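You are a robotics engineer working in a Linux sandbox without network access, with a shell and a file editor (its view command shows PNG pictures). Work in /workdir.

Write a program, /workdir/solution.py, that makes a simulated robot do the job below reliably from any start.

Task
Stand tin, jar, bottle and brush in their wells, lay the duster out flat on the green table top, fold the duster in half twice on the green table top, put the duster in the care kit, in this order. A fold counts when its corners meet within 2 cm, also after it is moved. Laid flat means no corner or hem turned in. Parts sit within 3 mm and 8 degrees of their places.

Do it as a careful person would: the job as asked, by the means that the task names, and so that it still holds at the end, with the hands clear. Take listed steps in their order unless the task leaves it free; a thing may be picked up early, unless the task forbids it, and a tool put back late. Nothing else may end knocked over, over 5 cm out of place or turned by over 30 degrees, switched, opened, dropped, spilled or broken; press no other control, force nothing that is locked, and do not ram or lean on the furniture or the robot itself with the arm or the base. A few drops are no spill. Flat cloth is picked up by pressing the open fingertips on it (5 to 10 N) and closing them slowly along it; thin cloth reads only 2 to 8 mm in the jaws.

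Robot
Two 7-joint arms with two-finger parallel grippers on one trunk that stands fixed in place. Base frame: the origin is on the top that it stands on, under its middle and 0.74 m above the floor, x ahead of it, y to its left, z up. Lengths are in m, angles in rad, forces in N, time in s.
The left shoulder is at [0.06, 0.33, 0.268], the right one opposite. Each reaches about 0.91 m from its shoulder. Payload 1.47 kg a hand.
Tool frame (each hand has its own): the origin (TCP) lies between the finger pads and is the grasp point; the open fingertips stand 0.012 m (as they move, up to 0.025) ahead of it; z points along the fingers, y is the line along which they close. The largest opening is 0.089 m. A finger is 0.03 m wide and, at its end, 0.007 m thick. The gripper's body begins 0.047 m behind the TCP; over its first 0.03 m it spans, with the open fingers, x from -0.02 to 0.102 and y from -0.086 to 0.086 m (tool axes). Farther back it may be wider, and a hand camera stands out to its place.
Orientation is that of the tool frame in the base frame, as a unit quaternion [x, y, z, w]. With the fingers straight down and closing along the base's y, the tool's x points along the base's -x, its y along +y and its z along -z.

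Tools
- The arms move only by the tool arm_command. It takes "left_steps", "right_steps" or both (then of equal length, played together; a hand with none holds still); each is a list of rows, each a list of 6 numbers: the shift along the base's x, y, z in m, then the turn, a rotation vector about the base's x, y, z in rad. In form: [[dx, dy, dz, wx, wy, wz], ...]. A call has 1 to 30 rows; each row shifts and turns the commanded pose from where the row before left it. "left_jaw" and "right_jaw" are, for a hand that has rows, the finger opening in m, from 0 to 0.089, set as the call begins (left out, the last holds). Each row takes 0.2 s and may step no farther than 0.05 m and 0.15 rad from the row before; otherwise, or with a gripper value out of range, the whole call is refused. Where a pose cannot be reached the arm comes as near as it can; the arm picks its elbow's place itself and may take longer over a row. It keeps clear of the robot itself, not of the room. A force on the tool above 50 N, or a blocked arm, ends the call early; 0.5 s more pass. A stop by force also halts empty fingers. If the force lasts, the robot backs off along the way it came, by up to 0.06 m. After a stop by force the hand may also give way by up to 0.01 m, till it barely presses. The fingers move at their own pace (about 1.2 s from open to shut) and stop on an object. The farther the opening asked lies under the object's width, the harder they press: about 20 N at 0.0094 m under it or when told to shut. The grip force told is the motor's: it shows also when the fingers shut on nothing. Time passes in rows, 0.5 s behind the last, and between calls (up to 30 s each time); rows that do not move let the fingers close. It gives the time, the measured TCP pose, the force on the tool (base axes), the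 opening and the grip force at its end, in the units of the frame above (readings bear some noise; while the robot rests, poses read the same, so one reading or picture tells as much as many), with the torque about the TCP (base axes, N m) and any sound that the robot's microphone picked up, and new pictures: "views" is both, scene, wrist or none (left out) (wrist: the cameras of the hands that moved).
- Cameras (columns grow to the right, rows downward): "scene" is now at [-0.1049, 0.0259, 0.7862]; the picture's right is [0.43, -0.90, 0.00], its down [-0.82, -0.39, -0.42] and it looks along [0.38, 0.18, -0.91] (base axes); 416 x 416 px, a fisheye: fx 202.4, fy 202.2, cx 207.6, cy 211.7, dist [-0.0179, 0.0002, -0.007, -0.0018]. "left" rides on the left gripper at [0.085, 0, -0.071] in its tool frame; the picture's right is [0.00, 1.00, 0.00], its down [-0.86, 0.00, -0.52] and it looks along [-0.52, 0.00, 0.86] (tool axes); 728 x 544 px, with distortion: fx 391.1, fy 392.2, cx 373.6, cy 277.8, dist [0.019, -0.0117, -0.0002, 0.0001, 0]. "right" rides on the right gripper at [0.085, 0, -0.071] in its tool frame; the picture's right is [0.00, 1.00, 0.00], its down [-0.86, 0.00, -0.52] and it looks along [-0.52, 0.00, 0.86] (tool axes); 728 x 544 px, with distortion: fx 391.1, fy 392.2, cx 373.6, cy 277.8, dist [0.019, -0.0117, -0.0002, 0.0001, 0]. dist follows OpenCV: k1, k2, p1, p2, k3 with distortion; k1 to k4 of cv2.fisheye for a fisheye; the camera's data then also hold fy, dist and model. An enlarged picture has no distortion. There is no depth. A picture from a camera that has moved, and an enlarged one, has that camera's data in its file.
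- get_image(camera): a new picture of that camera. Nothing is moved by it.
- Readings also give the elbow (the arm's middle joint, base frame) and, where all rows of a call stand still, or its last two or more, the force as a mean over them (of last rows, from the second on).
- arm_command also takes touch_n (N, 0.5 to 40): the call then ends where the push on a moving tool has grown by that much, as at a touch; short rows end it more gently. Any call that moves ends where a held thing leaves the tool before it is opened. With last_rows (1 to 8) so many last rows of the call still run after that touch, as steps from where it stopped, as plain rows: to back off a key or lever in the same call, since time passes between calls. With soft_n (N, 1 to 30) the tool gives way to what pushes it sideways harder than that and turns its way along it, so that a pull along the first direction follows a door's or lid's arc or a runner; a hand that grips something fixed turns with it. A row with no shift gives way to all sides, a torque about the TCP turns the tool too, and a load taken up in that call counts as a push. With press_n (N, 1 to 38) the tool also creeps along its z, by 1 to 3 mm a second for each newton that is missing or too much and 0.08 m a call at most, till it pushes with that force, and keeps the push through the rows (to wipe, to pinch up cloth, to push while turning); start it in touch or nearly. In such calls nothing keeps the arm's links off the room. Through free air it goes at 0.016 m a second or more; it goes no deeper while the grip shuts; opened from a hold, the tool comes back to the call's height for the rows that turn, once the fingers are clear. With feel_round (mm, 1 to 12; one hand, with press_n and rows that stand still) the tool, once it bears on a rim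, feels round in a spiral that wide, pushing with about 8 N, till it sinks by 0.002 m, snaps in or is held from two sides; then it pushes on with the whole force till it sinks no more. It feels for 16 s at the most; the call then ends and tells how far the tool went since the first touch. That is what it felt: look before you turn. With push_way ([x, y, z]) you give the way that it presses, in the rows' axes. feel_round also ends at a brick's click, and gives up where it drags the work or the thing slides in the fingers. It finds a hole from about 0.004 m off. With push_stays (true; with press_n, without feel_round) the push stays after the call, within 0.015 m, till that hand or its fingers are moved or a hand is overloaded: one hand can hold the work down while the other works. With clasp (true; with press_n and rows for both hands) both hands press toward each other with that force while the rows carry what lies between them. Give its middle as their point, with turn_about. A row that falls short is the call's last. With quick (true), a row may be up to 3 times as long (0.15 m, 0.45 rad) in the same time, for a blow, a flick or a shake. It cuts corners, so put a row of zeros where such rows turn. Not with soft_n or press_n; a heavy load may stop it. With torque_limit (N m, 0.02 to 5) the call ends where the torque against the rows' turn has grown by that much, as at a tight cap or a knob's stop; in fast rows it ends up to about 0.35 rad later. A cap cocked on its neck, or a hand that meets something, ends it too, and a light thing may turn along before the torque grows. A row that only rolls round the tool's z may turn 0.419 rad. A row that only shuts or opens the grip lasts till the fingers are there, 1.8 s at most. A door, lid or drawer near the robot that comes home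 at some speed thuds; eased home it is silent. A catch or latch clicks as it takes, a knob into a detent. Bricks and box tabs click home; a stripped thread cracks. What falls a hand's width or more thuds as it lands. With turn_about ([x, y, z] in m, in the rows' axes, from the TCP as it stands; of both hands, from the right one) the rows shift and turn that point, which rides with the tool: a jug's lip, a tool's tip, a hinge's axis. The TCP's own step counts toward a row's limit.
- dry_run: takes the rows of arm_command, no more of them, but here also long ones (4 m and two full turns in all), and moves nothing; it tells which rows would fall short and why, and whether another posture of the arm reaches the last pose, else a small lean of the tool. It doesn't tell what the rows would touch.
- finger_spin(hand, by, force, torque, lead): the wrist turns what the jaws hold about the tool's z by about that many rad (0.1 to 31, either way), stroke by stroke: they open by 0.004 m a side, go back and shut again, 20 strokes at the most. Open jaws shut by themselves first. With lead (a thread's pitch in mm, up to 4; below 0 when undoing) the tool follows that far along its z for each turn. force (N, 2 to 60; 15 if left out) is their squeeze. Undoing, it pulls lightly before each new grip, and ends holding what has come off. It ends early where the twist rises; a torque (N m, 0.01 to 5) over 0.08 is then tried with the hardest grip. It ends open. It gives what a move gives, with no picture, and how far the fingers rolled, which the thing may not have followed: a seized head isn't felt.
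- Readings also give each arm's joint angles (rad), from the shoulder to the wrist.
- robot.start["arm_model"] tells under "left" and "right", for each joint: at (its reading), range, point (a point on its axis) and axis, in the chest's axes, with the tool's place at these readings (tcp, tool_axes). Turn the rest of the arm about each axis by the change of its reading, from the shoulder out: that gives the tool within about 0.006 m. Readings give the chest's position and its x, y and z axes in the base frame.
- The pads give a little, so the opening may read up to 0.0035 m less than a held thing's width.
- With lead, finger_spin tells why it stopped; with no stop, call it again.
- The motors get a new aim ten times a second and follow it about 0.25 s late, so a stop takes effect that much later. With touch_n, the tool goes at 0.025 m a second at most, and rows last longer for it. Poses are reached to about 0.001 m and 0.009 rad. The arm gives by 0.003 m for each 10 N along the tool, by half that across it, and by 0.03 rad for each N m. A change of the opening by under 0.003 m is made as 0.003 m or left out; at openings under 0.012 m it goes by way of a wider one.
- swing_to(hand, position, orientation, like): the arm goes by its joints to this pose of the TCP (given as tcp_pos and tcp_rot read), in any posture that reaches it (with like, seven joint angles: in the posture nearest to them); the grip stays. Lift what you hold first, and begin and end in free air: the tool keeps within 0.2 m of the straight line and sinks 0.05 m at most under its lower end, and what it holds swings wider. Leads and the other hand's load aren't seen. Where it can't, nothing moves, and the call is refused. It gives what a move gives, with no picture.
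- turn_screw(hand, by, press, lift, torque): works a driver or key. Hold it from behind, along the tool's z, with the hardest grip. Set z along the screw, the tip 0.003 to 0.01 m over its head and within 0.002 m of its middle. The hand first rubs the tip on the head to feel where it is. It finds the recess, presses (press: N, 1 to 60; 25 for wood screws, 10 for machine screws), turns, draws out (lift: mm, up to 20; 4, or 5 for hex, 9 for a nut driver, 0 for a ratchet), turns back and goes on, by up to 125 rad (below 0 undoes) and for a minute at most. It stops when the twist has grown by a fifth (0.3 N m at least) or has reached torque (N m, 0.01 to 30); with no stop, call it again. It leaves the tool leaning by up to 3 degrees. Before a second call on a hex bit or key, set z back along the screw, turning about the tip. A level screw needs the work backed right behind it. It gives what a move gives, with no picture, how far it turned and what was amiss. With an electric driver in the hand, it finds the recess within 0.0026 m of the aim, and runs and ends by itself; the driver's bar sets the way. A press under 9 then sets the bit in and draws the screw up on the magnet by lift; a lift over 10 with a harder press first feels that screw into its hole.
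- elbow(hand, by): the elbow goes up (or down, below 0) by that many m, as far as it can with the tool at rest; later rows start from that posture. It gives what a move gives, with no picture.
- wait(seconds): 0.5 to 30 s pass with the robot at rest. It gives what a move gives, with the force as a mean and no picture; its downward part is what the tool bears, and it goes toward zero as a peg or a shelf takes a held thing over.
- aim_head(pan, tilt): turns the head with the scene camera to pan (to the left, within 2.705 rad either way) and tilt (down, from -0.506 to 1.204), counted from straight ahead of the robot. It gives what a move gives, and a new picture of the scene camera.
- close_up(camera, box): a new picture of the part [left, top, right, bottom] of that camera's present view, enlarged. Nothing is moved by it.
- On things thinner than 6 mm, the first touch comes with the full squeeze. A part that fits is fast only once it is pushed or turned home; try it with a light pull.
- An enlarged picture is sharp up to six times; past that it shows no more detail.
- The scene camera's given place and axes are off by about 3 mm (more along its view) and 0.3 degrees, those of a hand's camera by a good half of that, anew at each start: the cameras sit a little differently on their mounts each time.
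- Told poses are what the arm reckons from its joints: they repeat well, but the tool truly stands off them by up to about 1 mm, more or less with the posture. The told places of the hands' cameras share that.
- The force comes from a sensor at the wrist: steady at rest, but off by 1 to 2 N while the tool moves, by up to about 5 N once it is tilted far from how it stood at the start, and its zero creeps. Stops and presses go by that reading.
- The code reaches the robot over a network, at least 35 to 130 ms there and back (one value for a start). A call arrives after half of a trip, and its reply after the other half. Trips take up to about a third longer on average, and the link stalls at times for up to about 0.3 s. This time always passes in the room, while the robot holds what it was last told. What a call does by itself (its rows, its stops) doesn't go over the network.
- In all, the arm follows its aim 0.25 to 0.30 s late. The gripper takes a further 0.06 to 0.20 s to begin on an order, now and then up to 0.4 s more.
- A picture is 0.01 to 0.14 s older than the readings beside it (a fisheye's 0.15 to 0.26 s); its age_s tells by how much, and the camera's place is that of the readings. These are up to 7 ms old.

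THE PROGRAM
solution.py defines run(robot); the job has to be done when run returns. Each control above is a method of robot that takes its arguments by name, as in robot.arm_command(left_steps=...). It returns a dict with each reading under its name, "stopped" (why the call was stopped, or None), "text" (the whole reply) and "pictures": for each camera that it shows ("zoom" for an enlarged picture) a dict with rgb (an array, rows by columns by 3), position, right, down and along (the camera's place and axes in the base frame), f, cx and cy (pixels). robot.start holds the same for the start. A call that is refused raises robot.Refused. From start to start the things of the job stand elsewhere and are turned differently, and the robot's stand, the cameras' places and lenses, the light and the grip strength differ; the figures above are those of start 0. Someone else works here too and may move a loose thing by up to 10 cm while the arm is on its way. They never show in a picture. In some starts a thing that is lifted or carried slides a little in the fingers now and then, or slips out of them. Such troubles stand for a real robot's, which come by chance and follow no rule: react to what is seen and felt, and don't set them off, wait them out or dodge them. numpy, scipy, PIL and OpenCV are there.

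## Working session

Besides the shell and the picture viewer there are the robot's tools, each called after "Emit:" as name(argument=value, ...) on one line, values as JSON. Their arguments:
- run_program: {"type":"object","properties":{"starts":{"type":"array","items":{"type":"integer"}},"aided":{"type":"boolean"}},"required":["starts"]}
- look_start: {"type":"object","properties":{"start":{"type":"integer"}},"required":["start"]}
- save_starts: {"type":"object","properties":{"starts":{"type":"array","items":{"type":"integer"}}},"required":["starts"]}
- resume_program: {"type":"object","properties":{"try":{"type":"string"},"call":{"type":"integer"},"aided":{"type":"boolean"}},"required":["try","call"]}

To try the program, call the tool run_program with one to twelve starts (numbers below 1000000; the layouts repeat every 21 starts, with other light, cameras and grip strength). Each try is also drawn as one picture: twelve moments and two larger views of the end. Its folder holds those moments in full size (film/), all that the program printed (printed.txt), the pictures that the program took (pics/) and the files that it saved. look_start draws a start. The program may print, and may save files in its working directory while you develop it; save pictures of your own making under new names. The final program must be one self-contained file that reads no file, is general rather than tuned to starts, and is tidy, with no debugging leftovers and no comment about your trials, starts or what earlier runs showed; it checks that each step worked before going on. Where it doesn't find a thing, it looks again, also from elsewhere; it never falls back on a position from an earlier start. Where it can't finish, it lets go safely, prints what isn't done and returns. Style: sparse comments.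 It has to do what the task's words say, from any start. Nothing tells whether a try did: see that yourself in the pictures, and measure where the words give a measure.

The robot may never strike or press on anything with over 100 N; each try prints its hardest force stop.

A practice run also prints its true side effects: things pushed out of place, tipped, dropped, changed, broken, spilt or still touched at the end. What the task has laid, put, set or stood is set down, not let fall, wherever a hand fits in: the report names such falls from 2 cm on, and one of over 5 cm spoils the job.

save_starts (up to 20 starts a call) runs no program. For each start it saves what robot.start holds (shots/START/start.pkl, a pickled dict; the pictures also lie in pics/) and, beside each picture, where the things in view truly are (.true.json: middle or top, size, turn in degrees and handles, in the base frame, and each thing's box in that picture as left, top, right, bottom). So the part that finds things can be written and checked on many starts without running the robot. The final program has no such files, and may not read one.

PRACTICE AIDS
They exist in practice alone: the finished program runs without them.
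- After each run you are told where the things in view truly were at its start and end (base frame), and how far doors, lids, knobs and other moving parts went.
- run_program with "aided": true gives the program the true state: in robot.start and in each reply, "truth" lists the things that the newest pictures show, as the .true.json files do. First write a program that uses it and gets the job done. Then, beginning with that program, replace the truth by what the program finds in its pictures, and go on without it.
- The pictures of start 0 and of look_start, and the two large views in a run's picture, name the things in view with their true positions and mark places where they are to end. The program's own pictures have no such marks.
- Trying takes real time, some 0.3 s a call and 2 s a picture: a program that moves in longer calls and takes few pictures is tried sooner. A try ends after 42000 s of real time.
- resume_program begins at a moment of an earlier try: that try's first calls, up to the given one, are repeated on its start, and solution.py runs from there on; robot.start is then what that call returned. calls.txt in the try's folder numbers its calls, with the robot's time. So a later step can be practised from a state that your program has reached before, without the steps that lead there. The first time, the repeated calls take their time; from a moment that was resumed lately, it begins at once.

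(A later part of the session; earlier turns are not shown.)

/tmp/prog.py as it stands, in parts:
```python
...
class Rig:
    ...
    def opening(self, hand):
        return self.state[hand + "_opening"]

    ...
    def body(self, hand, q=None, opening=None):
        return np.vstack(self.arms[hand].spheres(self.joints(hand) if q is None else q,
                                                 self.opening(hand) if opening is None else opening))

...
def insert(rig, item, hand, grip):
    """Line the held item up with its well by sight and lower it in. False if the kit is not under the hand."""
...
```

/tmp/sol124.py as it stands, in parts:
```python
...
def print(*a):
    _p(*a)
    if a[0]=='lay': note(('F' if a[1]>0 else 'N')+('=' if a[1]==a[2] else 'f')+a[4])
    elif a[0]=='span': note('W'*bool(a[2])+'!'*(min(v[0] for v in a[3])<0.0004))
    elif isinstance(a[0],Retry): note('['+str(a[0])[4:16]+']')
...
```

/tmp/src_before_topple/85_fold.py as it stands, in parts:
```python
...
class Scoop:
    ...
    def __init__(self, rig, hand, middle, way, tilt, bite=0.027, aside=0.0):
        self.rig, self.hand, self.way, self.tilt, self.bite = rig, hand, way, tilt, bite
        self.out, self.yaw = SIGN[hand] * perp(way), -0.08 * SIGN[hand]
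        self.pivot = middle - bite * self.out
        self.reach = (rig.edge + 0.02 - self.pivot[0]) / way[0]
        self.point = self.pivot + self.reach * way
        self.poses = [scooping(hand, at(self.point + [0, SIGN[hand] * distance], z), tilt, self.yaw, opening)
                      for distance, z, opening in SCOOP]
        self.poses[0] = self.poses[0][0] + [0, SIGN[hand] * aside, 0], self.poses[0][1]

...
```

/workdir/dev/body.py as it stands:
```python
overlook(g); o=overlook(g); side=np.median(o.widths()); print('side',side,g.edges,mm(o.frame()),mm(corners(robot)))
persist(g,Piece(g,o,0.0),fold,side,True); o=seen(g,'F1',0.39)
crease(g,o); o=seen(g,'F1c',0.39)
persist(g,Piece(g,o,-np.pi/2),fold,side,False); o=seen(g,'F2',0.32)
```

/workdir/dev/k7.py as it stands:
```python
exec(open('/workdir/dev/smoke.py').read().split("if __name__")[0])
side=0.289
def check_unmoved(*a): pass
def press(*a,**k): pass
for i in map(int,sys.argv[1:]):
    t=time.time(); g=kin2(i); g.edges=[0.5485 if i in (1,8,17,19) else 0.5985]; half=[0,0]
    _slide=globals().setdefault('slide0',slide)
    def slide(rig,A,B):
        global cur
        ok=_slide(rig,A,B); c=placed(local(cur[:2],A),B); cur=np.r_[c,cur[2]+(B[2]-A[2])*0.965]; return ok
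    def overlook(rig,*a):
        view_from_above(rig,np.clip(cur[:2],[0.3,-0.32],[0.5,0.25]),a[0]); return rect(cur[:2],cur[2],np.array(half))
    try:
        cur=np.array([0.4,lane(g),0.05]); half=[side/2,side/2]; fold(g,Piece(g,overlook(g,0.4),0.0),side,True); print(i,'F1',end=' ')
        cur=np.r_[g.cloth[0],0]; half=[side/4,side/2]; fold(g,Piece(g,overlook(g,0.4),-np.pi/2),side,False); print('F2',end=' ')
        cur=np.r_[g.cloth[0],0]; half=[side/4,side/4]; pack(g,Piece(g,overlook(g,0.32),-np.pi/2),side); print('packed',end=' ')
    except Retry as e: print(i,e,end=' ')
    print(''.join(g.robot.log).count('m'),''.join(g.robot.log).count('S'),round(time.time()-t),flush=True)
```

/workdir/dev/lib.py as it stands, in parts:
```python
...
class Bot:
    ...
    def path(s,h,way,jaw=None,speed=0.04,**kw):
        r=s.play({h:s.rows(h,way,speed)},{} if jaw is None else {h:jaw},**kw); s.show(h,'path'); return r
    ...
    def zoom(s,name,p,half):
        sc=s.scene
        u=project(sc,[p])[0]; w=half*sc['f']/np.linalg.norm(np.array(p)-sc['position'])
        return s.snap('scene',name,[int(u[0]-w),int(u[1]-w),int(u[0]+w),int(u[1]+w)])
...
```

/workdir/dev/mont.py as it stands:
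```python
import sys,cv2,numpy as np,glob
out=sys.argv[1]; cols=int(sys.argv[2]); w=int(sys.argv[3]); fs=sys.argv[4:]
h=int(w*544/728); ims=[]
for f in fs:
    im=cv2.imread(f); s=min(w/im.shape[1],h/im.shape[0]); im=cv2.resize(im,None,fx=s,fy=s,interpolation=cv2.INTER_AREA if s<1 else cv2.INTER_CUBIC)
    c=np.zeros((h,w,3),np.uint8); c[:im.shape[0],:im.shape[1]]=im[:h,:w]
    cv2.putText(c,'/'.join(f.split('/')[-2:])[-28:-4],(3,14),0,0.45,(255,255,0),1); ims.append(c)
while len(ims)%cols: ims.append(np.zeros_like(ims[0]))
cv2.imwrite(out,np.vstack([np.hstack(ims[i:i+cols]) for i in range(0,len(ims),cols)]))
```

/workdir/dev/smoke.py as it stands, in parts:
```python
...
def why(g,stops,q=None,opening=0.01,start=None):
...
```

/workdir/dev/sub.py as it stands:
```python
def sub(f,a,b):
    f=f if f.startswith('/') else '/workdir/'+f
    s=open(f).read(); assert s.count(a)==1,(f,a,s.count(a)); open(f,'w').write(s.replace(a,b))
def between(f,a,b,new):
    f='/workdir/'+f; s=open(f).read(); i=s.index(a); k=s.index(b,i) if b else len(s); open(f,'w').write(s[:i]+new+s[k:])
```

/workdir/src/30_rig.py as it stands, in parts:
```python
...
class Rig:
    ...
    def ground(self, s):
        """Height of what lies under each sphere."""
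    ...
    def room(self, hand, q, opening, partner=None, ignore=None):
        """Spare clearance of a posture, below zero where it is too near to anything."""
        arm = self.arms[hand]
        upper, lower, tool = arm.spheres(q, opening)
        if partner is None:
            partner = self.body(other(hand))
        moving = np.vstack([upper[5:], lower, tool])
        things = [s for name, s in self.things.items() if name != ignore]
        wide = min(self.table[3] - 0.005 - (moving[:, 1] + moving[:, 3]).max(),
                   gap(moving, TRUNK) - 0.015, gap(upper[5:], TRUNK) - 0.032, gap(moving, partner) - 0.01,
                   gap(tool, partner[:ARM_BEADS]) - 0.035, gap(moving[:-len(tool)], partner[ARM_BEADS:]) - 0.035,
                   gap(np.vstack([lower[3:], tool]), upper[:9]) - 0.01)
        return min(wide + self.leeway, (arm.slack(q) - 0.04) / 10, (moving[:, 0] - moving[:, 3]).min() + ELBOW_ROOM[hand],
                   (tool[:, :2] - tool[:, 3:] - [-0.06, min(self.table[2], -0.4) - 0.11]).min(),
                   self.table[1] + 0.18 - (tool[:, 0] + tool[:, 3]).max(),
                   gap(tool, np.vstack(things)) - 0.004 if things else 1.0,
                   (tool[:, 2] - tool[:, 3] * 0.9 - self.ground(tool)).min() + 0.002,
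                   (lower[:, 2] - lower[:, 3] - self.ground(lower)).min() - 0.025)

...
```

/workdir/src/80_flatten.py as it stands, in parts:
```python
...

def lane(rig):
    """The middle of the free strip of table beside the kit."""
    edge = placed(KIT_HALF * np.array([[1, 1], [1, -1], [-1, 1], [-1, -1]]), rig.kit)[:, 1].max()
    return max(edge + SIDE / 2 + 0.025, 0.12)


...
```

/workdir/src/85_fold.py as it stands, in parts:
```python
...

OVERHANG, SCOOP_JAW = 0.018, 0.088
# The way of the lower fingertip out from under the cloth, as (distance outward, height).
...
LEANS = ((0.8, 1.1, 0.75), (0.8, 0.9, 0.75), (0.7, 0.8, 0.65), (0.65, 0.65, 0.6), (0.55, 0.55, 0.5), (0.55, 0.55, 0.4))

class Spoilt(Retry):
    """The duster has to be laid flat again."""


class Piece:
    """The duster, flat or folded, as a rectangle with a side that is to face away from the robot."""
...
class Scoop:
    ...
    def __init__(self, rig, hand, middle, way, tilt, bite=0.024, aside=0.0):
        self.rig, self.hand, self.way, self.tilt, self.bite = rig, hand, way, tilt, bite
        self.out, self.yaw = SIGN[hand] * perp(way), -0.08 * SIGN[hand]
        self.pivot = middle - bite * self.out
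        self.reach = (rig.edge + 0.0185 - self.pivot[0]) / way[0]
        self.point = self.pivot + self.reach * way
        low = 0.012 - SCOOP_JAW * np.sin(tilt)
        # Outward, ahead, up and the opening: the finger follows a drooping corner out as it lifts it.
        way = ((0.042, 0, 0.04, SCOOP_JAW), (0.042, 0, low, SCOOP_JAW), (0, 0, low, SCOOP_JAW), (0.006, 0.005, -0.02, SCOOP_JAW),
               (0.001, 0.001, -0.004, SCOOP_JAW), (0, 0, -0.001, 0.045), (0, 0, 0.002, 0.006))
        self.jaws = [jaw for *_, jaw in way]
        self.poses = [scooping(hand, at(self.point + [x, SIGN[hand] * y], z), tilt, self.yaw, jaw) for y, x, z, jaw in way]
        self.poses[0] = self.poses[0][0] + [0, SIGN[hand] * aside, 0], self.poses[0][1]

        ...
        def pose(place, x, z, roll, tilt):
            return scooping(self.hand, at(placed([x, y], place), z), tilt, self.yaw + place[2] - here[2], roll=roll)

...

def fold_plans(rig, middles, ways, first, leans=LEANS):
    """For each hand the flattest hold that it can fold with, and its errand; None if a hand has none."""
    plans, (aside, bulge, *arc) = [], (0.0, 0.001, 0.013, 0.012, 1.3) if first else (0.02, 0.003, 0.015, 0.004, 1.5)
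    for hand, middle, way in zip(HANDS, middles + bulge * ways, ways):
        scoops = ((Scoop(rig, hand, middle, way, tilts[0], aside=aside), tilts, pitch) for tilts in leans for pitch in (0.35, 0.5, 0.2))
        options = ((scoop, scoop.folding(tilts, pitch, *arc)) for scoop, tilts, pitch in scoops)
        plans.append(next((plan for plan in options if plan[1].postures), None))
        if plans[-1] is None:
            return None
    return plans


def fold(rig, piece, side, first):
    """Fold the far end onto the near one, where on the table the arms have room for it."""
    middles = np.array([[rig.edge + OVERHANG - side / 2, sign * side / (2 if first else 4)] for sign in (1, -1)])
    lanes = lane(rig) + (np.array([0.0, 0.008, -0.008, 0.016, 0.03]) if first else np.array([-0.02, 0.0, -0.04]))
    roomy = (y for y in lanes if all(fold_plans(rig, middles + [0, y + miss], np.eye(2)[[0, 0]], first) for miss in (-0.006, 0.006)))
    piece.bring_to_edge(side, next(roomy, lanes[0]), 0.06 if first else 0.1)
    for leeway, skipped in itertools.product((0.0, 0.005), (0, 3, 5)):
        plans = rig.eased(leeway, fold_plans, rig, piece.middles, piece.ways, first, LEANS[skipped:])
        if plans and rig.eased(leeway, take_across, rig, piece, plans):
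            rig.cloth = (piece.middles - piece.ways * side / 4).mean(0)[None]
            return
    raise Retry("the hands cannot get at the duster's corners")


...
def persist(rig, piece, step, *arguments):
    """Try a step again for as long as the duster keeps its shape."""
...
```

```bash
cd /workdir && cat > /tmp/e.py <<'EOF'
import sys; sys.path.insert(0,'/workdir/dev')
from sub import *
f='src/85_fold.py'
between(f,'LEANS = ','\n\nclass Spoilt','''LEANS = {"left": ((0.95, 1.1, 0.8), (0.9, 0.95, 0.7), (0.8, 0.8, 0.6), (0.7, 0.75, 0.55), (0.62, 0.65, 0.48), (0.55, 0.55, 0.4)),
         "right": ((0.95, 1.1, 0.8), (0.95, 1.1, 0.7), (0.9, 1.1, 0.6), (0.9, 1.0, 0.5), (0.9, 0.9, 0.4), (0.7, 0.7, 0.4))}
''')
sub(f,"def fold_plans(rig, middles, ways, first, leans=LEANS):","def fold_plans(rig, middles, ways, first, skipped=0):")
sub(f,"tilts, pitch) for tilts in leans for pitch in (0.35, 0.5, 0.2))","tilts, pitch)\n                  for tilts in LEANS[hand][skipped:] for pitch in (0.35, 0.5, 0.2))")
sub(f,"first, LEANS[skipped:])","first, skipped)")
sub(f,"lanes = lane(rig) + (np.array([0.0, 0.008, -0.008, 0.016, 0.03]) if first else np.array([-0.02, 0.0, -0.04]))",
"lanes = lane(rig, rig.table[3] - 0.39) + np.array([0, 0.008, -0.008, 0.016, 0.03]) if first else lane(rig) - np.array([0.02, 0, 0.04])")
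sub('src/80_flatten.py',"def lane(rig):","def lane(rig, least=0.12):")
sub('src/80_flatten.py',"0.025, 0.12)","0.025, least)")
EOF
python /tmp/e.py; python dev/k7.py 2;  (python dev/k7.py 0 1 3 4 5 6 7 8 9 10 11 12 13 14 15 16 17 18 19 20 > /tmp/a.txt 2>&1 &)
```

```text
2 F1 F2 packed 100 3 34
```

Emit:
resume_program(try="124_start149", call=296, aided=true)

```text
start 149: the program ran to its end; ended at 811 s after 107 calls; force stops 0; side effects: none; picture: runs/128_start149/film.png
truly, at the start (base frame, m): care kit middle [0.446, -0.211, 0.015], turned 89.0 degrees; horsehair brush middle [0.196, -0.072, 0.018], turned -155.0 degrees; balm tin middle [0.058, -0.196, 0.014], turned 173.0 degrees; wax jar middle [0.232, -0.367, 0.021], turned 79.0 degrees; lotion bottle middle [0.296, -0.381, 0.042], turned 95.0 degrees; duster middle [0.375, 0.19, 0.02], its own corners [[0.407, 0.06, 0.001], [0.388, 0.19, 0.001], [0.276, 0.295, 0.001], [0.43, 0.174, 0.021]], 20% lying open; green table top top [0.25, 0.012, 0.0], turned 0.0 degrees; care kit top [0.447, -0.161, 0.005], turned 89.0 degrees
truly, at the end (base frame, m): care kit middle [0.446, -0.211, 0.015], turned 89.0 degrees; horsehair brush middle [0.443, -0.309, 0.03], turned 179.0 degrees; balm tin middle [0.506, -0.299, 0.026], turned 116.0 degrees; wax jar middle [0.38, -0.286, 0.033], turned 55.0 degrees; lotion bottle middle [0.377, -0.331, 0.054], turned -164.0 degrees; duster middle [0.471, 0.115, 0.001], its own corners [[0.325, -0.032, 0.002], [0.324, 0.253, 0.001], [0.617, 0.258, 0.009], [0.611, -0.029, -0.003]], 96% lying open; green table top top [0.25, 0.012, 0.0], turned 0.0 degrees; care kit top [0.447, -0.16, 0.005], turned 89.0 degrees
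```

```bash
cd /workdir; grep '^##' runs/128_*/trace.txt | cut -c1-200; tail -2 runs/128_*/trace.txt | cut -c1-100; cat /tmp/a.txt
```

```text
## look n=2 area 1.014 sides [289 286 283 283] 0.96 (array([-3.,  3.,  1.,  5.]), array([284., 287.]), array([294., 293.]))
## look n=4 area 1.010 sides [289 286 284 282] 0.96 (array([-3.,  4.,  2.,  4.]), array([284., 288.]), array([295., 292.]))
## side 0.28999999999899984 [np.float64(0.5995), np.float64(0.5985)] [[547,263],[257,263],[260,-28],[550,-18]] [[261,-29,2],[256,261,1],[547,265,10],[548,-17,1]]
## look n=21 area 1.009 sides [291 281 282 288] 0.96 (array([-1.,  3.,  1.,  6.]), array([284., 290.]), array([289., 294.]))
## before n 28 [[325,-32,2],[322,253,1],[615,258,9],[611,-28,-4]] tips [[615,236,63],[615,-10,67]] [887,879] 0.009
## took right tilt 0.9 edge 0.5990 True n 34 [[325,-32,2],[322,253,1],[615,258,9],[610,-23,19]] tips [[615,236,63],[618,-3,5]] [887,17] 0.019
## before n 35 [[325,-32,2],[322,253,1],[615,258,9],[610,-23,19]] tips [[615,236,63],[618,-3,5]] [887,17] 0.019
## took left tilt 0.8 edge 0.5990 False n 38 [[325,-32,2],[322,253,1],[615,258,9],[610,-23,19]] tips [[614,236,63],[618,-3,5]] [887,17] 0.019
## off n 40 [[325,-32,2],[322,253,1],[615,258,9],[611,-28,-4]] tips [[614,236,63],[620,-29,92]] [887,215] 0.009
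## the duster's corner is not between the fingers
## look n=46 area 1.007 sides [290 280 282 285] 0.96 (array([-2.,  3.,  0.,  6.]), array([284., 289.]), array([290., 294.]))
## look n=59 area 1.006 sides [281 281 287 292] 0.96 (array([ 3.,  1.,  6., -3.]), array([283., 283.]), array([295., 290.]))
## before n 64 [[325,-32,2],[324,253,1],[617,258,9],[611,-29,-4]] tips [[615,236,63],[615,-10,67]] [887,876] 0.009
## took right tilt 0.9 edge 0.5995 True n 70 [[325,-32,2],[324,253,1],[617,258,9],[608,-23,19]] tips [[615,236,63],[618,-3,5]] [887,17] 0.019
## before n 71 [[325,-32,2],[324,253,1],[617,258,9],[609,-23,19]] tips [[615,236,63],[618,-3,5]] [887,17] 0.019
## took left tilt 0.8 edge 0.5995 False n 74 [[325,-32,2],[324,253,1],[617,258,9],[608,-23,19]] tips [[615,236,64],[618,-3,4]] [887,17] 0.019
## off n 76 [[325,-32,2],[324,253,1],[617,258,9],[611,-29,-3]] tips [[615,236,64],[620,-30,92]] [887,215] 0.009
## the duster's corner is not between the fingers
## look n=82 area 1.006 sides [291 280 283 286] 0.96 (array([-2.,  4.,  0.,  6.]), array([283., 285.]), array([290., 293.]))
## before n 87 [[325,-32,2],[324,253,1],[617,258,9],[611,-29,-3]] tips [[615,236,63],[615,-11,67]] [887,876] 0.009
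## took right tilt 0.9 edge 0.5995 True n 93 [[325,-32,2],[324,253,1],[617,258,9],[610,-23,19]] tips [[615,237,64],[618,-4,5]] [887,17] 0.019
## before n 94 [[325,-32,2],[324,253,1],[617,258,9],[610,-23,19]] tips [[615,237,64],[618,-4,5]] [887,17] 0.019
## took left tilt 0.8 edge 0.6035 False n 97 [[325,-32,2],[324,253,1],[617,258,9],[610,-23,19]] tips [[615,236,63],[618,-4,5]] [887,17] 0.019
## off n 99 [[325,-32,2],[324,253,1],[617,258,9],[611,-29,-3]] tips [[615,236,63],[620,-31,92]] [887,215] 0.009
## the duster's corner is not between the fingers
## look n=107 area 1.006 sides [282 281 285 292] 0.96 (array([ 3.,  1.,  6., -1.]), array([285., 283.]), array([293., 290.]))
## CRASH Traceback (most recent call last):   File "solution.py", line 27, in run     try: exec(open('/workdir/dev/body.py').read(),globals()|locals())          ~~~~^^^^^^^^^^^^^^^^^^^^^^^^^^^^^^^^^^^
## look n=107 area 1.006 sides [282 281 285 292] 0.96 (array([ 3.,  1.,  6., -1.]), array([285., 283
## CRASH Traceback (most recent call last):   File "solution.py", line 27, in run     try: exec(open
0 the arms cannot make that move 13 2 4
1 F1 F2 packed 82 7 34
3 the arms cannot make that move 13 2 5
4 F1 F2 packed 95 6 15
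5 F1 F2 packed 120 5 28
6 F1 F2 packed 103 5 25
7 the arms cannot make that move 13 2 4
8 F1 F2 packed 147 6 41
9 F1 9 the arms cannot make that move 45 3 12
10 F1 F2 packed 94 7 35
11 F1 F2 packed 88 4 19
12 F1 F2 packed 132 5 31
13 F1 F2 packed 88 6 21
14 F1 F2 packed 103 4 36
15 F1 F2 packed 98 7 24
16 F1 F2 packed 105 4 19
17 F1 F2 packed 92 6 18
18 F1 F2 packed 89 5 18
```

```bash
cd /workdir && grep -A4 '^\[3[567] \|^\[9[56] ' runs/128_*/trace.txt | grep -v 'cloth\|  q' | cut -c1-260; python dev/mont.py viz/m.png 2 700 runs/128_start149/rec/035_scene.png runs/128_start149/rec/046_*.png; ls runs/128_start149/film
```

```text
[35 t=None 129s] get_image {'camera': 'scene'}
## before n 35 [[325,-32,2],[322,253,1],[615,258,9],[610,-23,19]] tips [[615,236,63],[618,-3,5]] [887,17] 0.019
[36 t=644.5 143s] arm_command {'touch_n': 10} L n=8 p=[0.6164, 0.254, -0.0036] F=[-0.3, -0.5, 0.9] o=0.0887/0.0
      > stopped in row 6 (left hand): touch
[37 t=645.8 147s] arm_command {} L n=3 p=[0.6158, 0.2535, 0.0802] F=[-0.3, -0.5, 0.3] o=0.0887/0.1
[38 t=None 148s] get_image {'camera': 'scene'}
## took left tilt 0.8 edge 0.5990 False n 38 [[325,-32,2],[322,253,1],[615,258,9],[610,-23,19]] tips [[614,236,63],[618,-3,5]] [887,17] 0.019
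--
[95 t=792.6 335s] arm_command {'touch_n': 10} L n=8 p=[0.6177, 0.2542, -0.0037] F=[-0.8, -0.7, 2.3] o=0.0887/0.1
      > stopped in row 6 (left hand): touch
[96 t=793.9 337s] arm_command {} L n=3 p=[0.6159, 0.2531, 0.0803] F=[-0.2, -0.2, 1.4] o=0.0887/0.0
[97 t=None 338s] get_image {'camera': 'scene'}
## took left tilt 0.8 edge 0.6035 False n 97 [[325,-32,2],[324,253,1],[617,258,9],[610,-23,19]] tips [[615,236,63],[618,-4,5]] [887,17] 0.019
00_570s.png
01_628s.png
02_640s.png
03_646s.png
04_684s.png
05_725s.png
06_725s.png
07_734s.png
08_776s.png
09_788s.png
10_794s.png
11_811s.png
```

View /workdir/viz/m.png

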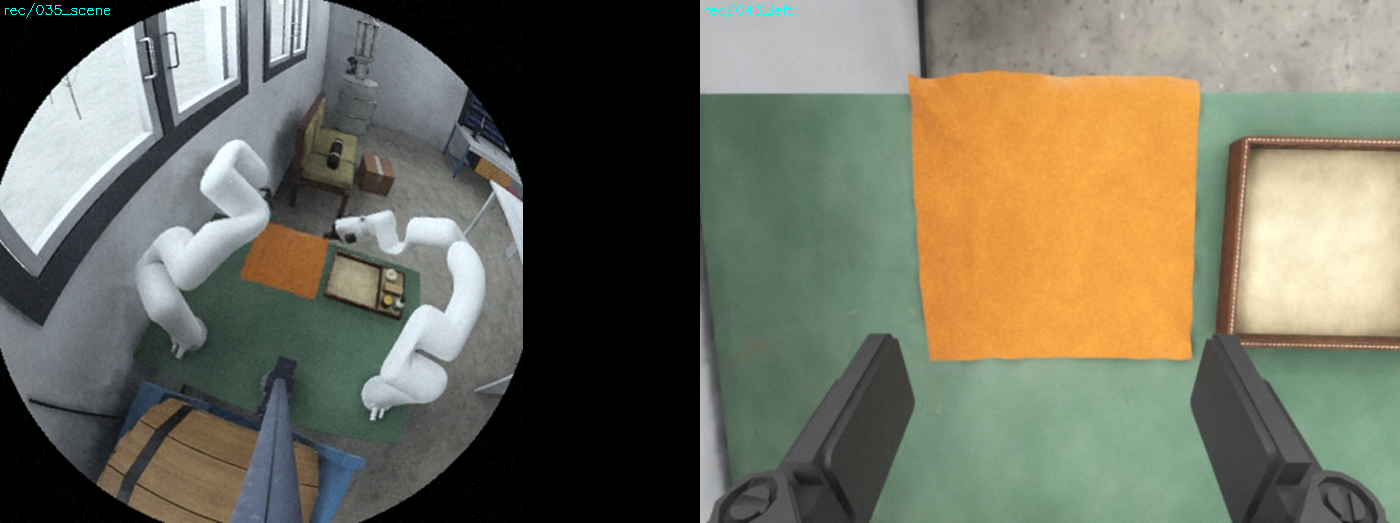

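```bash
cd /workdir && cat > /tmp/e.py <<'EOF'
import sys; sys.path.insert(0,'/workdir/dev')
from sub import *
f='src/85_fold.py'
sub(f,"-0.08 * SIGN[hand]","-0.13 * SIGN[hand]")
sub(f,"rig.edge + 0.0185 -","rig.edge + 0.02 -")
sub(f,"0.018, 0.088","0.019, 0.088")
sub('dev/k7.py',"def press(*a,**k): pass","""def press(*a,**k): pass
_cp=can_play
def can_play(g,*s):
    ok=_cp(g,*s)
    if not ok: print('WHY',why(g,s,opening=g.opening(list(s[0])[0])))
    return ok""")
EOF
python /tmp/e.py; pkill -f k7.py; python dev/k7.py 0 3 &  python dev/k7.py 7 9; wait
```

```text
7 F1 WHY (-0.037, 'low', 'right', 3, (0.616, 0.039, -0.017), '')
7 the arms cannot make that move 45 4 14
0 F1 F2 packed 92 6 19
WHY (-0.037, 'low', 'right', 2, (0.616, -0.056, -0.017), '')
3 the arms cannot make that move 13 2 4
9 F1 F2 packed 87 3 16
```

```bash
cd /workdir && cat > /tmp/e.py <<'EOF'
import sys; sys.path.insert(0,'/workdir/dev')
from sub import *
f='src/85_fold.py'
between(f,'LEANS = ','\n\nclass Spoilt','''LEANS = {"left": ((0.85, 1.1, 0.8), (0.85, 0.95, 0.7), (0.8, 0.8, 0.6), (0.7, 0.75, 0.55), (0.62, 0.65, 0.48), (0.55, 0.55, 0.4)),
         "right": ((0.85, 1.1, 0.8), (0.85, 1.1, 0.7), (0.85, 1.1, 0.6), (0.85, 1.0, 0.5), (0.85, 0.9, 0.4), (0.7, 0.7, 0.4))}
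''')
sub('src/30_rig.py',"(lower[:, 2] - lower[:, 3] - self.ground(lower)).min() - 0.025)","(lower[:, 2] - lower[:, 3] - self.ground(lower) - np.r_[[0.025] * 10, 0.015, 0.004]).min())")
EOF
python /tmp/e.py; python dev/k7.py 2;  (python dev/k7.py 0 1 3 4 5 6 7 8 9 10 11 12 13 14 15 16 17 18 19 20 > /tmp/a.txt 2>&1 &)
```

```text
2 F1 F2 packed 88 3 33
```

Emit:
resume_program(try="124_start149", call=296, aided=true)

```text
start 149: the program ran to its end; ended at 813 s after 103 calls; force stops 0; side effects: none; picture: runs/129_start149/film.png
truly, at the start (base frame, m): care kit middle [0.446, -0.211, 0.015], turned 89.0 degrees; horsehair brush middle [0.196, -0.072, 0.018], turned -155.0 degrees; balm tin middle [0.058, -0.196, 0.014], turned 173.0 degrees; wax jar middle [0.232, -0.367, 0.021], turned 79.0 degrees; lotion bottle middle [0.296, -0.381, 0.042], turned 95.0 degrees; duster middle [0.375, 0.19, 0.02], its own corners [[0.407, 0.06, 0.001], [0.388, 0.19, 0.001], [0.276, 0.295, 0.001], [0.43, 0.174, 0.021]], 20% lying open; green table top top [0.25, 0.012, 0.0], turned 0.0 degrees; care kit top [0.447, -0.161, 0.005], turned 89.0 degrees
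truly, at the end (base frame, m): care kit middle [0.446, -0.211, 0.015], turned 89.0 degrees; horsehair brush middle [0.443, -0.309, 0.03], turned 179.0 degrees; balm tin middle [0.506, -0.299, 0.026], turned 116.0 degrees; wax jar middle [0.38, -0.286, 0.033], turned 55.0 degrees; lotion bottle middle [0.377, -0.331, 0.054], turned -164.0 degrees; duster middle [0.475, 0.114, 0.001], its own corners [[0.329, -0.033, 0.002], [0.326, 0.251, 0.001], [0.619, 0.258, 0.008], [0.615, -0.028, -0.005]], 96% lying open; green table top top [0.25, 0.012, 0.0], turned 0.0 degrees; care kit top [0.447, -0.16, 0.005], turned 89.0 degrees
```

```bash
cd /workdir; grep '^##' runs/129_*/trace.txt | cut -c1-170; tail -2 runs/129_*/trace.txt | cut -c1-100; grep -v 'F2 packed' /tmp/a.txt
```

```text
## look n=2 area 1.012 sides [289 286 284 282] 0.96 (array([-4.,  2.,  2.,  4.]), array([284., 287.]), array([293., 293.]))
## look n=4 area 1.012 sides [288 286 285 282] 0.96 (array([-3.,  3.,  1.,  4.]), array([284., 287.]), array([293., 293.]))
## side 0.28999999999899984 [np.float64(0.599), np.float64(0.599)] [[547,263],[259,263],[260,-28],[550,-18]] [[261,-29,2],[256,261,1],[547,265,10],[548,-17,1]]
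## look n=21 area 1.009 sides [292 282 282 285] 0.96 (array([-1.,  3.,  1.,  6.]), array([284., 288.]), array([290., 294.]))
## look n=32 area 0.984 sides [292 281 272 286] 0.95 (array([-1.,  3.,  1., 11.]), array([284., 275.]), array([290., 291.]))
## before n 37 [[329,-33,2],[326,251,1],[619,258,7],[613,-28,-8]] tips [[614,237,63],[615,-9,65]] [887,879] 0.008
## took right tilt 0.85 edge 0.5995 True n 43 [[329,-33,2],[326,251,1],[619,258,7],[614,-22,20]] tips [[614,237,63],[619,-3,4]] [887,17] 0.02
## before n 44 [[329,-33,2],[326,251,1],[619,258,7],[614,-22,20]] tips [[614,237,63],[619,-3,4]] [887,17] 0.02
## took left tilt 0.8 edge 0.6000 False n 47 [[329,-33,2],[326,251,1],[619,258,7],[614,-22,20]] tips [[614,237,63],[620,-3,4]] [887,17] 0.02
## off n 49 [[329,-33,2],[326,251,1],[619,258,8],[614,-28,-5]] tips [[615,237,63],[623,-29,92]] [887,215] 0.008
## the duster's corner is not between the fingers
## look n=55 area 0.992 sides [293 280 280 285] 0.95 (array([-1.,  3.,  1.,  8.]), array([284., 275.]), array([290., 293.]))
## before n 60 [[329,-33,2],[326,251,1],[619,258,8],[614,-28,-5]] tips [[614,237,63],[614,-9,65]] [887,879] 0.008
## took right tilt 0.85 edge 0.5995 True n 66 [[329,-33,2],[326,251,1],[619,258,8],[613,-22,20]] tips [[615,236,64],[619,-3,4]] [887,17] 0.02
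## before n 67 [[329,-33,2],[326,251,1],[619,258,8],[613,-22,20]] tips [[615,236,64],[619,-3,4]] [887,17] 0.02
## took left tilt 0.8 edge 0.6035 False n 70 [[329,-33,2],[326,251,1],[619,258,8],[613,-22,20]] tips [[614,237,63],[619,-2,4]] [887,17] 0.02
## off n 72 [[329,-33,2],[326,251,1],[619,258,8],[614,-28,-5]] tips [[614,237,63],[622,-29,92]] [887,215] 0.008
## the duster's corner is not between the fingers
## look n=78 area 0.991 sides [292 280 280 285] 0.95 (array([-1.,  3.,  0.,  8.]), array([284., 275.]), array([290., 293.]))
## before n 83 [[329,-33,2],[326,251,1],[619,258,8],[614,-28,-5]] tips [[615,237,64],[615,-9,65]] [887,876] 0.008
## took right tilt 0.85 edge 0.5995 True n 89 [[329,-33,2],[326,251,1],[619,258,7],[614,-22,20]] tips [[615,237,64],[619,-2,4]] [887,17] 0.02
## before n 90 [[329,-33,2],[326,251,1],[619,258,7],[614,-22,20]] tips [[615,237,64],[619,-2,4]] [887,17] 0.02
## took left tilt 0.8 edge 0.6035 False n 93 [[329,-33,2],[326,251,1],[619,258,7],[614,-22,20]] tips [[614,237,63],[619,-2,4]] [887,17] 0.02
## off n 95 [[329,-33,2],[326,251,1],[619,258,8],[615,-28,-5]] tips [[615,237,63],[623,-28,92]] [887,215] 0.008
## the duster's corner is not between the fingers
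## look n=103 area 0.992 sides [292 279 281 285] 0.96 (array([-2.,  3.,  1.,  9.]), array([284., 277.]), array([290., 292.]))
## CRASH Traceback (most recent call last):   File "solution.py", line 27, in run     try: exec(open('/workdir/dev/body.py').read(),globals()|locals())          ~~~~^^^^^
## look n=103 area 0.992 sides [292 279 281 285] 0.96 (array([-2.,  3.,  1.,  9.]), array([284., 277
## CRASH Traceback (most recent call last):   File "solution.py", line 27, in run     try: exec(open
WHY (-0.023, 'low', 'right', 2, (0.616, -0.052, -0.013), '')
3 the arms cannot make that move 13 2 5
WHY (-0.023, 'low', 'right', 4, (0.616, 0.021, -0.013), '')
7 the arms cannot make that move 13 2 6
8 F1 F2 8 the hands cannot take the duster to the kit 111 6 282
```

```bash
cd /workdir && grep -A1 'touch_n.: 10' runs/129_*/trace.txt | grep -v 'cloth\|  q' | cut -c1-200; grep -h -A1 'touch_n.: 10' runs/124_*/trace.txt | grep -B1 stopped | cut -c1-200 | head -20;  grep -h 'touch_n.: 10.* L ' runs/124_*/trace.txt | cut -c1-130 | awk '{print $9,$10,$11}' | sort -k3 | tr '\n' ' '; python dev/mont.py viz/m.png 2 700 runs/129_start149/film/03*.png runs/129_start149/film/10*.png
```

```text
[38 t=653.5 93s] arm_command {'touch_n': 10} R n=8 p=[0.6165, 0.0159, -0.0127] F=[-0.4, 0.1, 0.4] o=0.0879/0.1
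--
[45 t=664.0 115s] arm_command {'touch_n': 10} L n=8 p=[0.6161, 0.2545, -0.0039] F=[-2.2, -1.0, 2.7] o=0.0887/0.1
      > stopped in row 6 (left hand): touch
--
[61 t=718.3 207s] arm_command {'touch_n': 10} R n=8 p=[0.6162, 0.0153, -0.0126] F=[-0.8, 0.0, 0.6] o=0.0879/0.1
--
[68 t=729.0 255s] arm_command {'touch_n': 10} L n=8 p=[0.6171, 0.2542, -0.0038] F=[-2.0, -0.6, 2.6] o=0.0887/0.0
      > stopped in row 6 (left hand): touch
--
[84 t=782.1 344s] arm_command {'touch_n': 10} R n=8 p=[0.6164, 0.0151, -0.0123] F=[-0.7, 0.0, 0.5] o=0.0876/0.1
--
[91 t=793.3 400s] arm_command {'touch_n': 10} L n=8 p=[0.6171, 0.2542, -0.0032] F=[-0.3, -0.5, 1.3] o=0.0887/0.0
      > stopped in row 6 (left hand): touch
p=[0.6197, 0.1333, -0.0004] p=[0.6164, 0.135, -0.0005] p=[0.6177, 0.225, -0.0005] p=[0.6185, 0.1339, -0.0006] p=[0.6163, 0.1493, -0.0007] p=[0.6164, 0.1367, -0.0007] p=[0.6199, 0.2272, -0.0007] p=[0.6199, 0.2272, -0.0007] p=[0.6203, 0.1293, -0.0007] p=[0.6186, 0.1521, -0.0009] p=[0.5673, 0.2405, -0.0011] p=[0.6161, 0.1489, -0.0012] p=[0.6191, 0.1331, -0.0012] p=[0.6184, 0.1399, -0.0016] p=[0.6186, 0.1558, -0.0017] p=[0.6162, 0.1397, -0.001] p=[0.6167, 0.2255, -0.0022] p=[0.6166, 0.2816, -0.0023] p=[0.6186, 0.223, -0.0024] p=[0.619, 0.2241, -0.0025] p=[0.6158, 0.2227, -0.0026] p=[0.6175, 0.2225, -0.0026] p=[0.6174, 0.2272, -0.0027] p=[0.6179, 0.2203, -0.0028] p=[0.6159, 0.2245, -0.002] p=[0.6185, 0.1304, -0.002] p=[0.6156, 0.224, -0.0032] p=[0.6155, 0.2354, -0.0044] p=[0.6178, 0.2381, -0.0057] 
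```

View /workdir/viz/m.png

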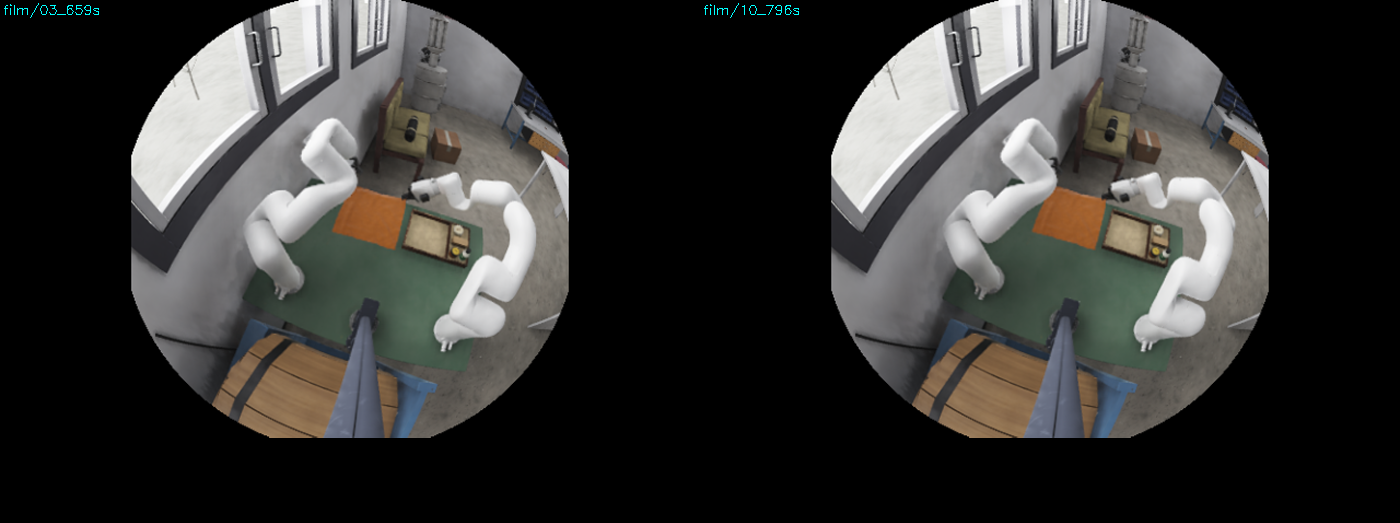

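```bash
cd /workdir && grep -n '^ *\(341\|342\)\b' runs/129_start149/calls.txt | cut -c1-400; ls runs/11[0-9]*/rec/*zoom.png runs/12[0-1]*/rec/*zoom.png | head -30; ls runs/11[0-9]*/rec/*right.png | head -20
```

```text
341:341 664.0 s arm_command
342:342 665.3 s arm_command
runs/121_start130/rec/026_zoom.png
runs/111_start130/rec/079_right.png
runs/111_start130/rec/081_right.png
runs/111_start130/rec/085_right.png
runs/111_start130/rec/088_right.png
runs/111_start130/rec/091_right.png
runs/111_start130/rec/094_right.png
runs/111_start130/rec/097_right.png
runs/111_start130/rec/100_right.png
runs/111_start130/rec/103_right.png
runs/113_start130/rec/058_right.png
runs/113_start130/rec/060_right.png
runs/113_start130/rec/064_right.png
runs/113_start130/rec/075_right.png
runs/113_start130/rec/078_right.png
runs/113_start130/rec/083_right.png
runs/113_start130/rec/086_right.png
runs/113_start130/rec/089_right.png
runs/113_start130/rec/092_right.png
runs/114_start130/rec/025_right.png
runs/114_start130/rec/030_right.pngls: cannot access 'runs/11[0-9]*/rec/*zoom.png': No such file or directory
```

```bash
cd /workdir && python dev/mont.py viz/m.png 3 520 runs/113_start130/rec/0{58,60,64,75,78,83}_right.png
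```

```text
(no output)
```

View /workdir/viz/m.png

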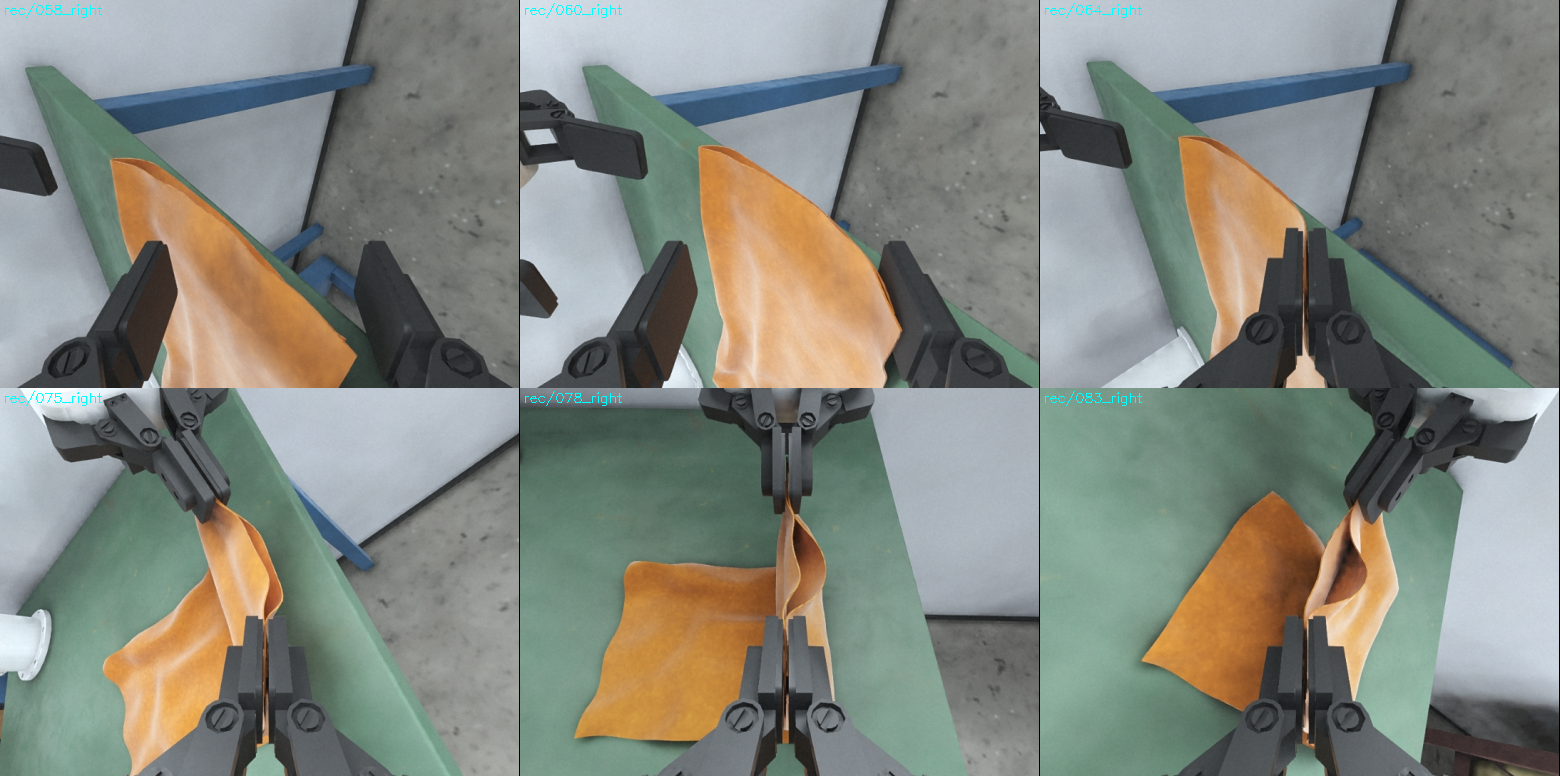

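```bash
cd /workdir && cat > /tmp/e.py <<'EOF'
import sys; sys.path.insert(0,'/workdir/dev')
from sub import *
f='src/85_fold.py'
between(f,'LEANS = ','\n\nclass Spoilt','''LEANS = {"left": ((0.8, 1.1, 0.8), (0.8, 0.95, 0.7), (0.8, 0.8, 0.6), (0.7, 0.75, 0.55), (0.62, 0.65, 0.48), (0.55, 0.55, 0.4)),
         "right": ((0.8, 1.1, 0.8), (0.8, 1.1, 0.7), (0.8, 1.1, 0.6), (0.8, 1.0, 0.5), (0.8, 0.9, 0.4), (0.7, 0.7, 0.4))}
''')
sub(f,"low = 0.012 - SCOOP_JAW * np.sin(tilt)",'low = max(0.012 - SCOOP_JAW * np.sin(tilt), -0.04 if hand == "left" else -0.046)')
sub('dev/body.py',"persist(g,Piece(g,o,0.0)","zoom(g,g.pose('left')[0]+g.pose('left')[1]@LENS*0.7,35); zoom(g,g.pose('right')[0]+g.pose('right')[1]@LENS*0.7,35)\npersist(g,Piece(g,o,0.0)")
EOF
python /tmp/e.py; pkill -f k7.py; python dev/k7.py 3 & python dev/k7.py 7; wait
```

```text
WHY (-0.011, 'low', 'right', 2, (0.616, -0.05, -0.006), '')
3 the arms cannot make that move 13 2 5
WHY (-0.011, 'low', 'right', 4, (0.616, 0.023, -0.006), '')
7 the arms cannot make that move 13 2 7
```

Emit:
resume_program(try="124_start149", call=296, aided=true)

```text
start 149: the program ran to its end; ended at 872 s after 187 calls; force stops 0; side effects: none; picture: runs/130_start149/film.png
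truly, at the start (base frame, m): care kit middle [0.446, -0.211, 0.015], turned 89.0 degrees; horsehair brush middle [0.196, -0.072, 0.018], turned -155.0 degrees; balm tin middle [0.058, -0.196, 0.014], turned 173.0 degrees; wax jar middle [0.232, -0.367, 0.021], turned 79.0 degrees; lotion bottle middle [0.296, -0.381, 0.042], turned 95.0 degrees; duster middle [0.375, 0.19, 0.02], its own corners [[0.407, 0.06, 0.001], [0.388, 0.19, 0.001], [0.276, 0.295, 0.001], [0.43, 0.174, 0.021]], 20% lying open; green table top top [0.25, 0.012, 0.0], turned 0.0 degrees; care kit top [0.447, -0.161, 0.005], turned 89.0 degrees
truly, at the end (base frame, m): care kit middle [0.446, -0.211, 0.015], turned 89.0 degrees; horsehair brush middle [0.443, -0.309, 0.03], turned 179.0 degrees; balm tin middle [0.506, -0.299, 0.026], turned 116.0 degrees; wax jar middle [0.38, -0.286, 0.033], turned 55.0 degrees; lotion bottle middle [0.377, -0.331, 0.054], turned -164.0 degrees; duster middle [0.395, 0.083, 0.004], its own corners [[0.322, 0.011, 0.01], [0.332, 0.017, 0.001], [0.325, 0.018, 0.001], [0.323, 0.013, 0.003]], 26% lying open; green table top top [0.25, 0.012, 0.0], turned 0.0 degrees; care kit top [0.447, -0.16, 0.005], turned 89.0 degrees
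```

```bash
cd /workdir; grep '^##' runs/130_*/trace.txt | cut -c1-170; tail -2 runs/130_*/trace.txt | cut -c1-100
```

```text
## look n=2 area 1.013 sides [288 287 285 281] 0.96 (array([-4.,  3.,  2.,  5.]), array([284., 287.]), array([295., 292.]))
## look n=4 area 1.012 sides [290 287 283 281] 0.96 (array([-3.,  3.,  2.,  4.]), array([283., 288.]), array([295., 292.]))
## side 0.28999999999899934 [np.float64(0.5995), np.float64(0.5985)] [[547,263],[258,263],[261,-28],[550,-17]] [[261,-29,2],[256,261,1],[547,265,10],[548,-17,1]]
## look n=25 area 1.007 sides [292 281 280 285] 0.96 (array([-2.,  2.,  2.,  7.]), array([285., 287.]), array([290., 294.]))
## look n=36 area 0.988 sides [290 282 273 287] 0.95 (array([-2.,  4.,  0., 11.]), array([282., 277.]), array([289., 292.]))
## before n 41 [[328,-32,2],[326,252,1],[619,258,8],[613,-28,-7]] tips [[614,237,63],[614,-6,63]] [887,879] 0.008
## took right tilt 0.8 edge 0.5995 True n 47 [[328,-32,2],[326,252,1],[619,258,8],[612,-21,22]] tips [[614,237,63],[619,-1,4]] [887,17] 0.022
## before n 48 [[328,-32,2],[326,252,1],[619,258,8],[612,-21,22]] tips [[614,237,63],[619,-1,4]] [887,17] 0.022
## took left tilt 0.8 edge 0.5995 True n 54 [[328,-32,2],[326,252,1],[615,254,25],[612,-21,22]] tips [[619,232,4],[619,-1,4]] [17,17] 0.025
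## c3 n 58 [[327,-32,2],[326,252,1],[556,250,107],[554,-20,101]] tips [[559,224,91],[559,5,90]] [17,17] 0.107
## c6 n 62 [[327,-32,2],[326,252,1],[474,247,163],[475,-20,154]] tips [[473,220,149],[474,7,148]] [17,17] 0.163
## c9 n 66 [[327,-32,2],[326,252,1],[395,246,110],[398,-18,108]] tips [[386,222,92],[388,3,91]] [17,17] 0.11
## c12 n 70 [[324,-33,2],[325,252,1],[339,249,33],[343,-18,34]] tips [[326,230,13],[328,-6,13]] [17,17] 0.034
## off n 72 [[324,-33,2],[325,252,1],[324,259,3],[329,-32,10]] tips [[339,253,98],[340,-28,97]] [215,215] 0.013
## look n=80 area 0.526 sides [291 140 296 143] 0.51 
## F1[150,300] 03:5/9[-5,-1,-8] 12:7/7[1,-7,-2] top 0.013
## pressed n 90 [[324,-32,2],[326,253,1],[325,259,3],[329,-31,10]] tips [[445,210,-4],[339,-384,307]] [705,215] 0.013
## lifted n 92 [[324,-32,2],[325,253,1],[325,259,3],[329,-31,10]] tips [[444,210,43],[339,-384,307]] [699,215] 0.013
## pressed n 100 [[326,-33,2],[327,252,1],[327,258,3],[332,-33,10]] tips [[368,240,307],[444,16,-4]] [699,708] 0.01
## lifted n 102 [[326,-33,2],[327,252,1],[327,258,3],[331,-32,10]] tips [[368,240,307],[441,16,41]] [699,699] 0.01
## pressed n 111 [[326,-33,2],[327,252,1],[327,258,3],[331,-32,10]] tips [[444,172,-4],[338,-385,307]] [705,699] 0.01
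## lifted n 113 [[326,-33,2],[327,252,1],[327,258,3],[331,-32,10]] tips [[443,173,43],[338,-385,307]] [699,699] 0.01
## pressed n 121 [[327,-33,2],[327,252,1],[327,258,3],[333,-32,10]] tips [[368,240,307],[444,53,-5]] [699,708] 0.013
## lifted n 123 [[327,-33,2],[327,252,1],[327,258,3],[332,-32,10]] tips [[368,240,307],[442,53,41]] [699,699] 0.01
## look n=126 area 0.525 sides [145 290 142 293] 0.49 
## F1c[150,299] 03:5/9[-5,-1,-8] 12:6/6[0,-6,-2] top 0.01
## look n=140 area 0.522 sides [291 143 293 142] 0.5 
## before n 149 [[623,27,1],[335,16,1],[329,16,3],[623,32,8]] tips [[615,171,63],[614,27,63]] [887,879] 0.01
## took right tilt 0.8 edge 0.5995 True n 155 [[621,32,22],[335,16,1],[329,16,3],[620,34,22]] tips [[615,171,63],[619,52,4]] [887,20] 0.022
## before n 156 [[621,32,22],[335,16,1],[329,16,3],[620,34,22]] tips [[615,171,63],[619,52,4]] [887,20] 0.022
## took left tilt 0.8 edge 0.5995 True n 162 [[621,32,22],[335,16,1],[329,16,3],[620,34,22]] tips [[619,145,4],[619,52,5]] [107,20] 0.022
## c3 n 166 [[567,30,109],[335,16,1],[329,16,3],[565,30,108]] tips [[567,140,94],[565,51,96]] [104,20] 0.109
## c6 n 170 [[476,25,159],[332,17,1],[326,17,2],[475,24,156]] tips [[477,141,143],[474,48,147]] [84,20] 0.159
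## c9 n 174 [[384,23,114],[332,17,1],[326,17,2],[386,21,111]] tips [[388,136,96],[383,43,97]] [43,20] 0.114
## c12 n 178 [[329,19,33],[332,17,1],[326,18,5],[335,19,31]] tips [[335,137,15],[329,39,15]] [20,20] 0.033
## off n 180 [[322,11,10],[332,17,1],[325,18,1],[323,13,3]] tips [[343,163,102],[335,13,102]] [220,220] 0.015
## look n=187 area 0.275 sides [145 147 147 150] 0.26 
## F2[150,155] 12/15 [[-4,-4,10],[7,2,1],[-1,3,1],[-3,-2,3]] top 0.015
## look n=187 area 0.275 sides [145 147 147 150] 0.26 
## F2[150,155] 12/15 [[-4,-4,10],[7,2,1],[-1,3,1],[-3,-2,3]] top 0.015
```

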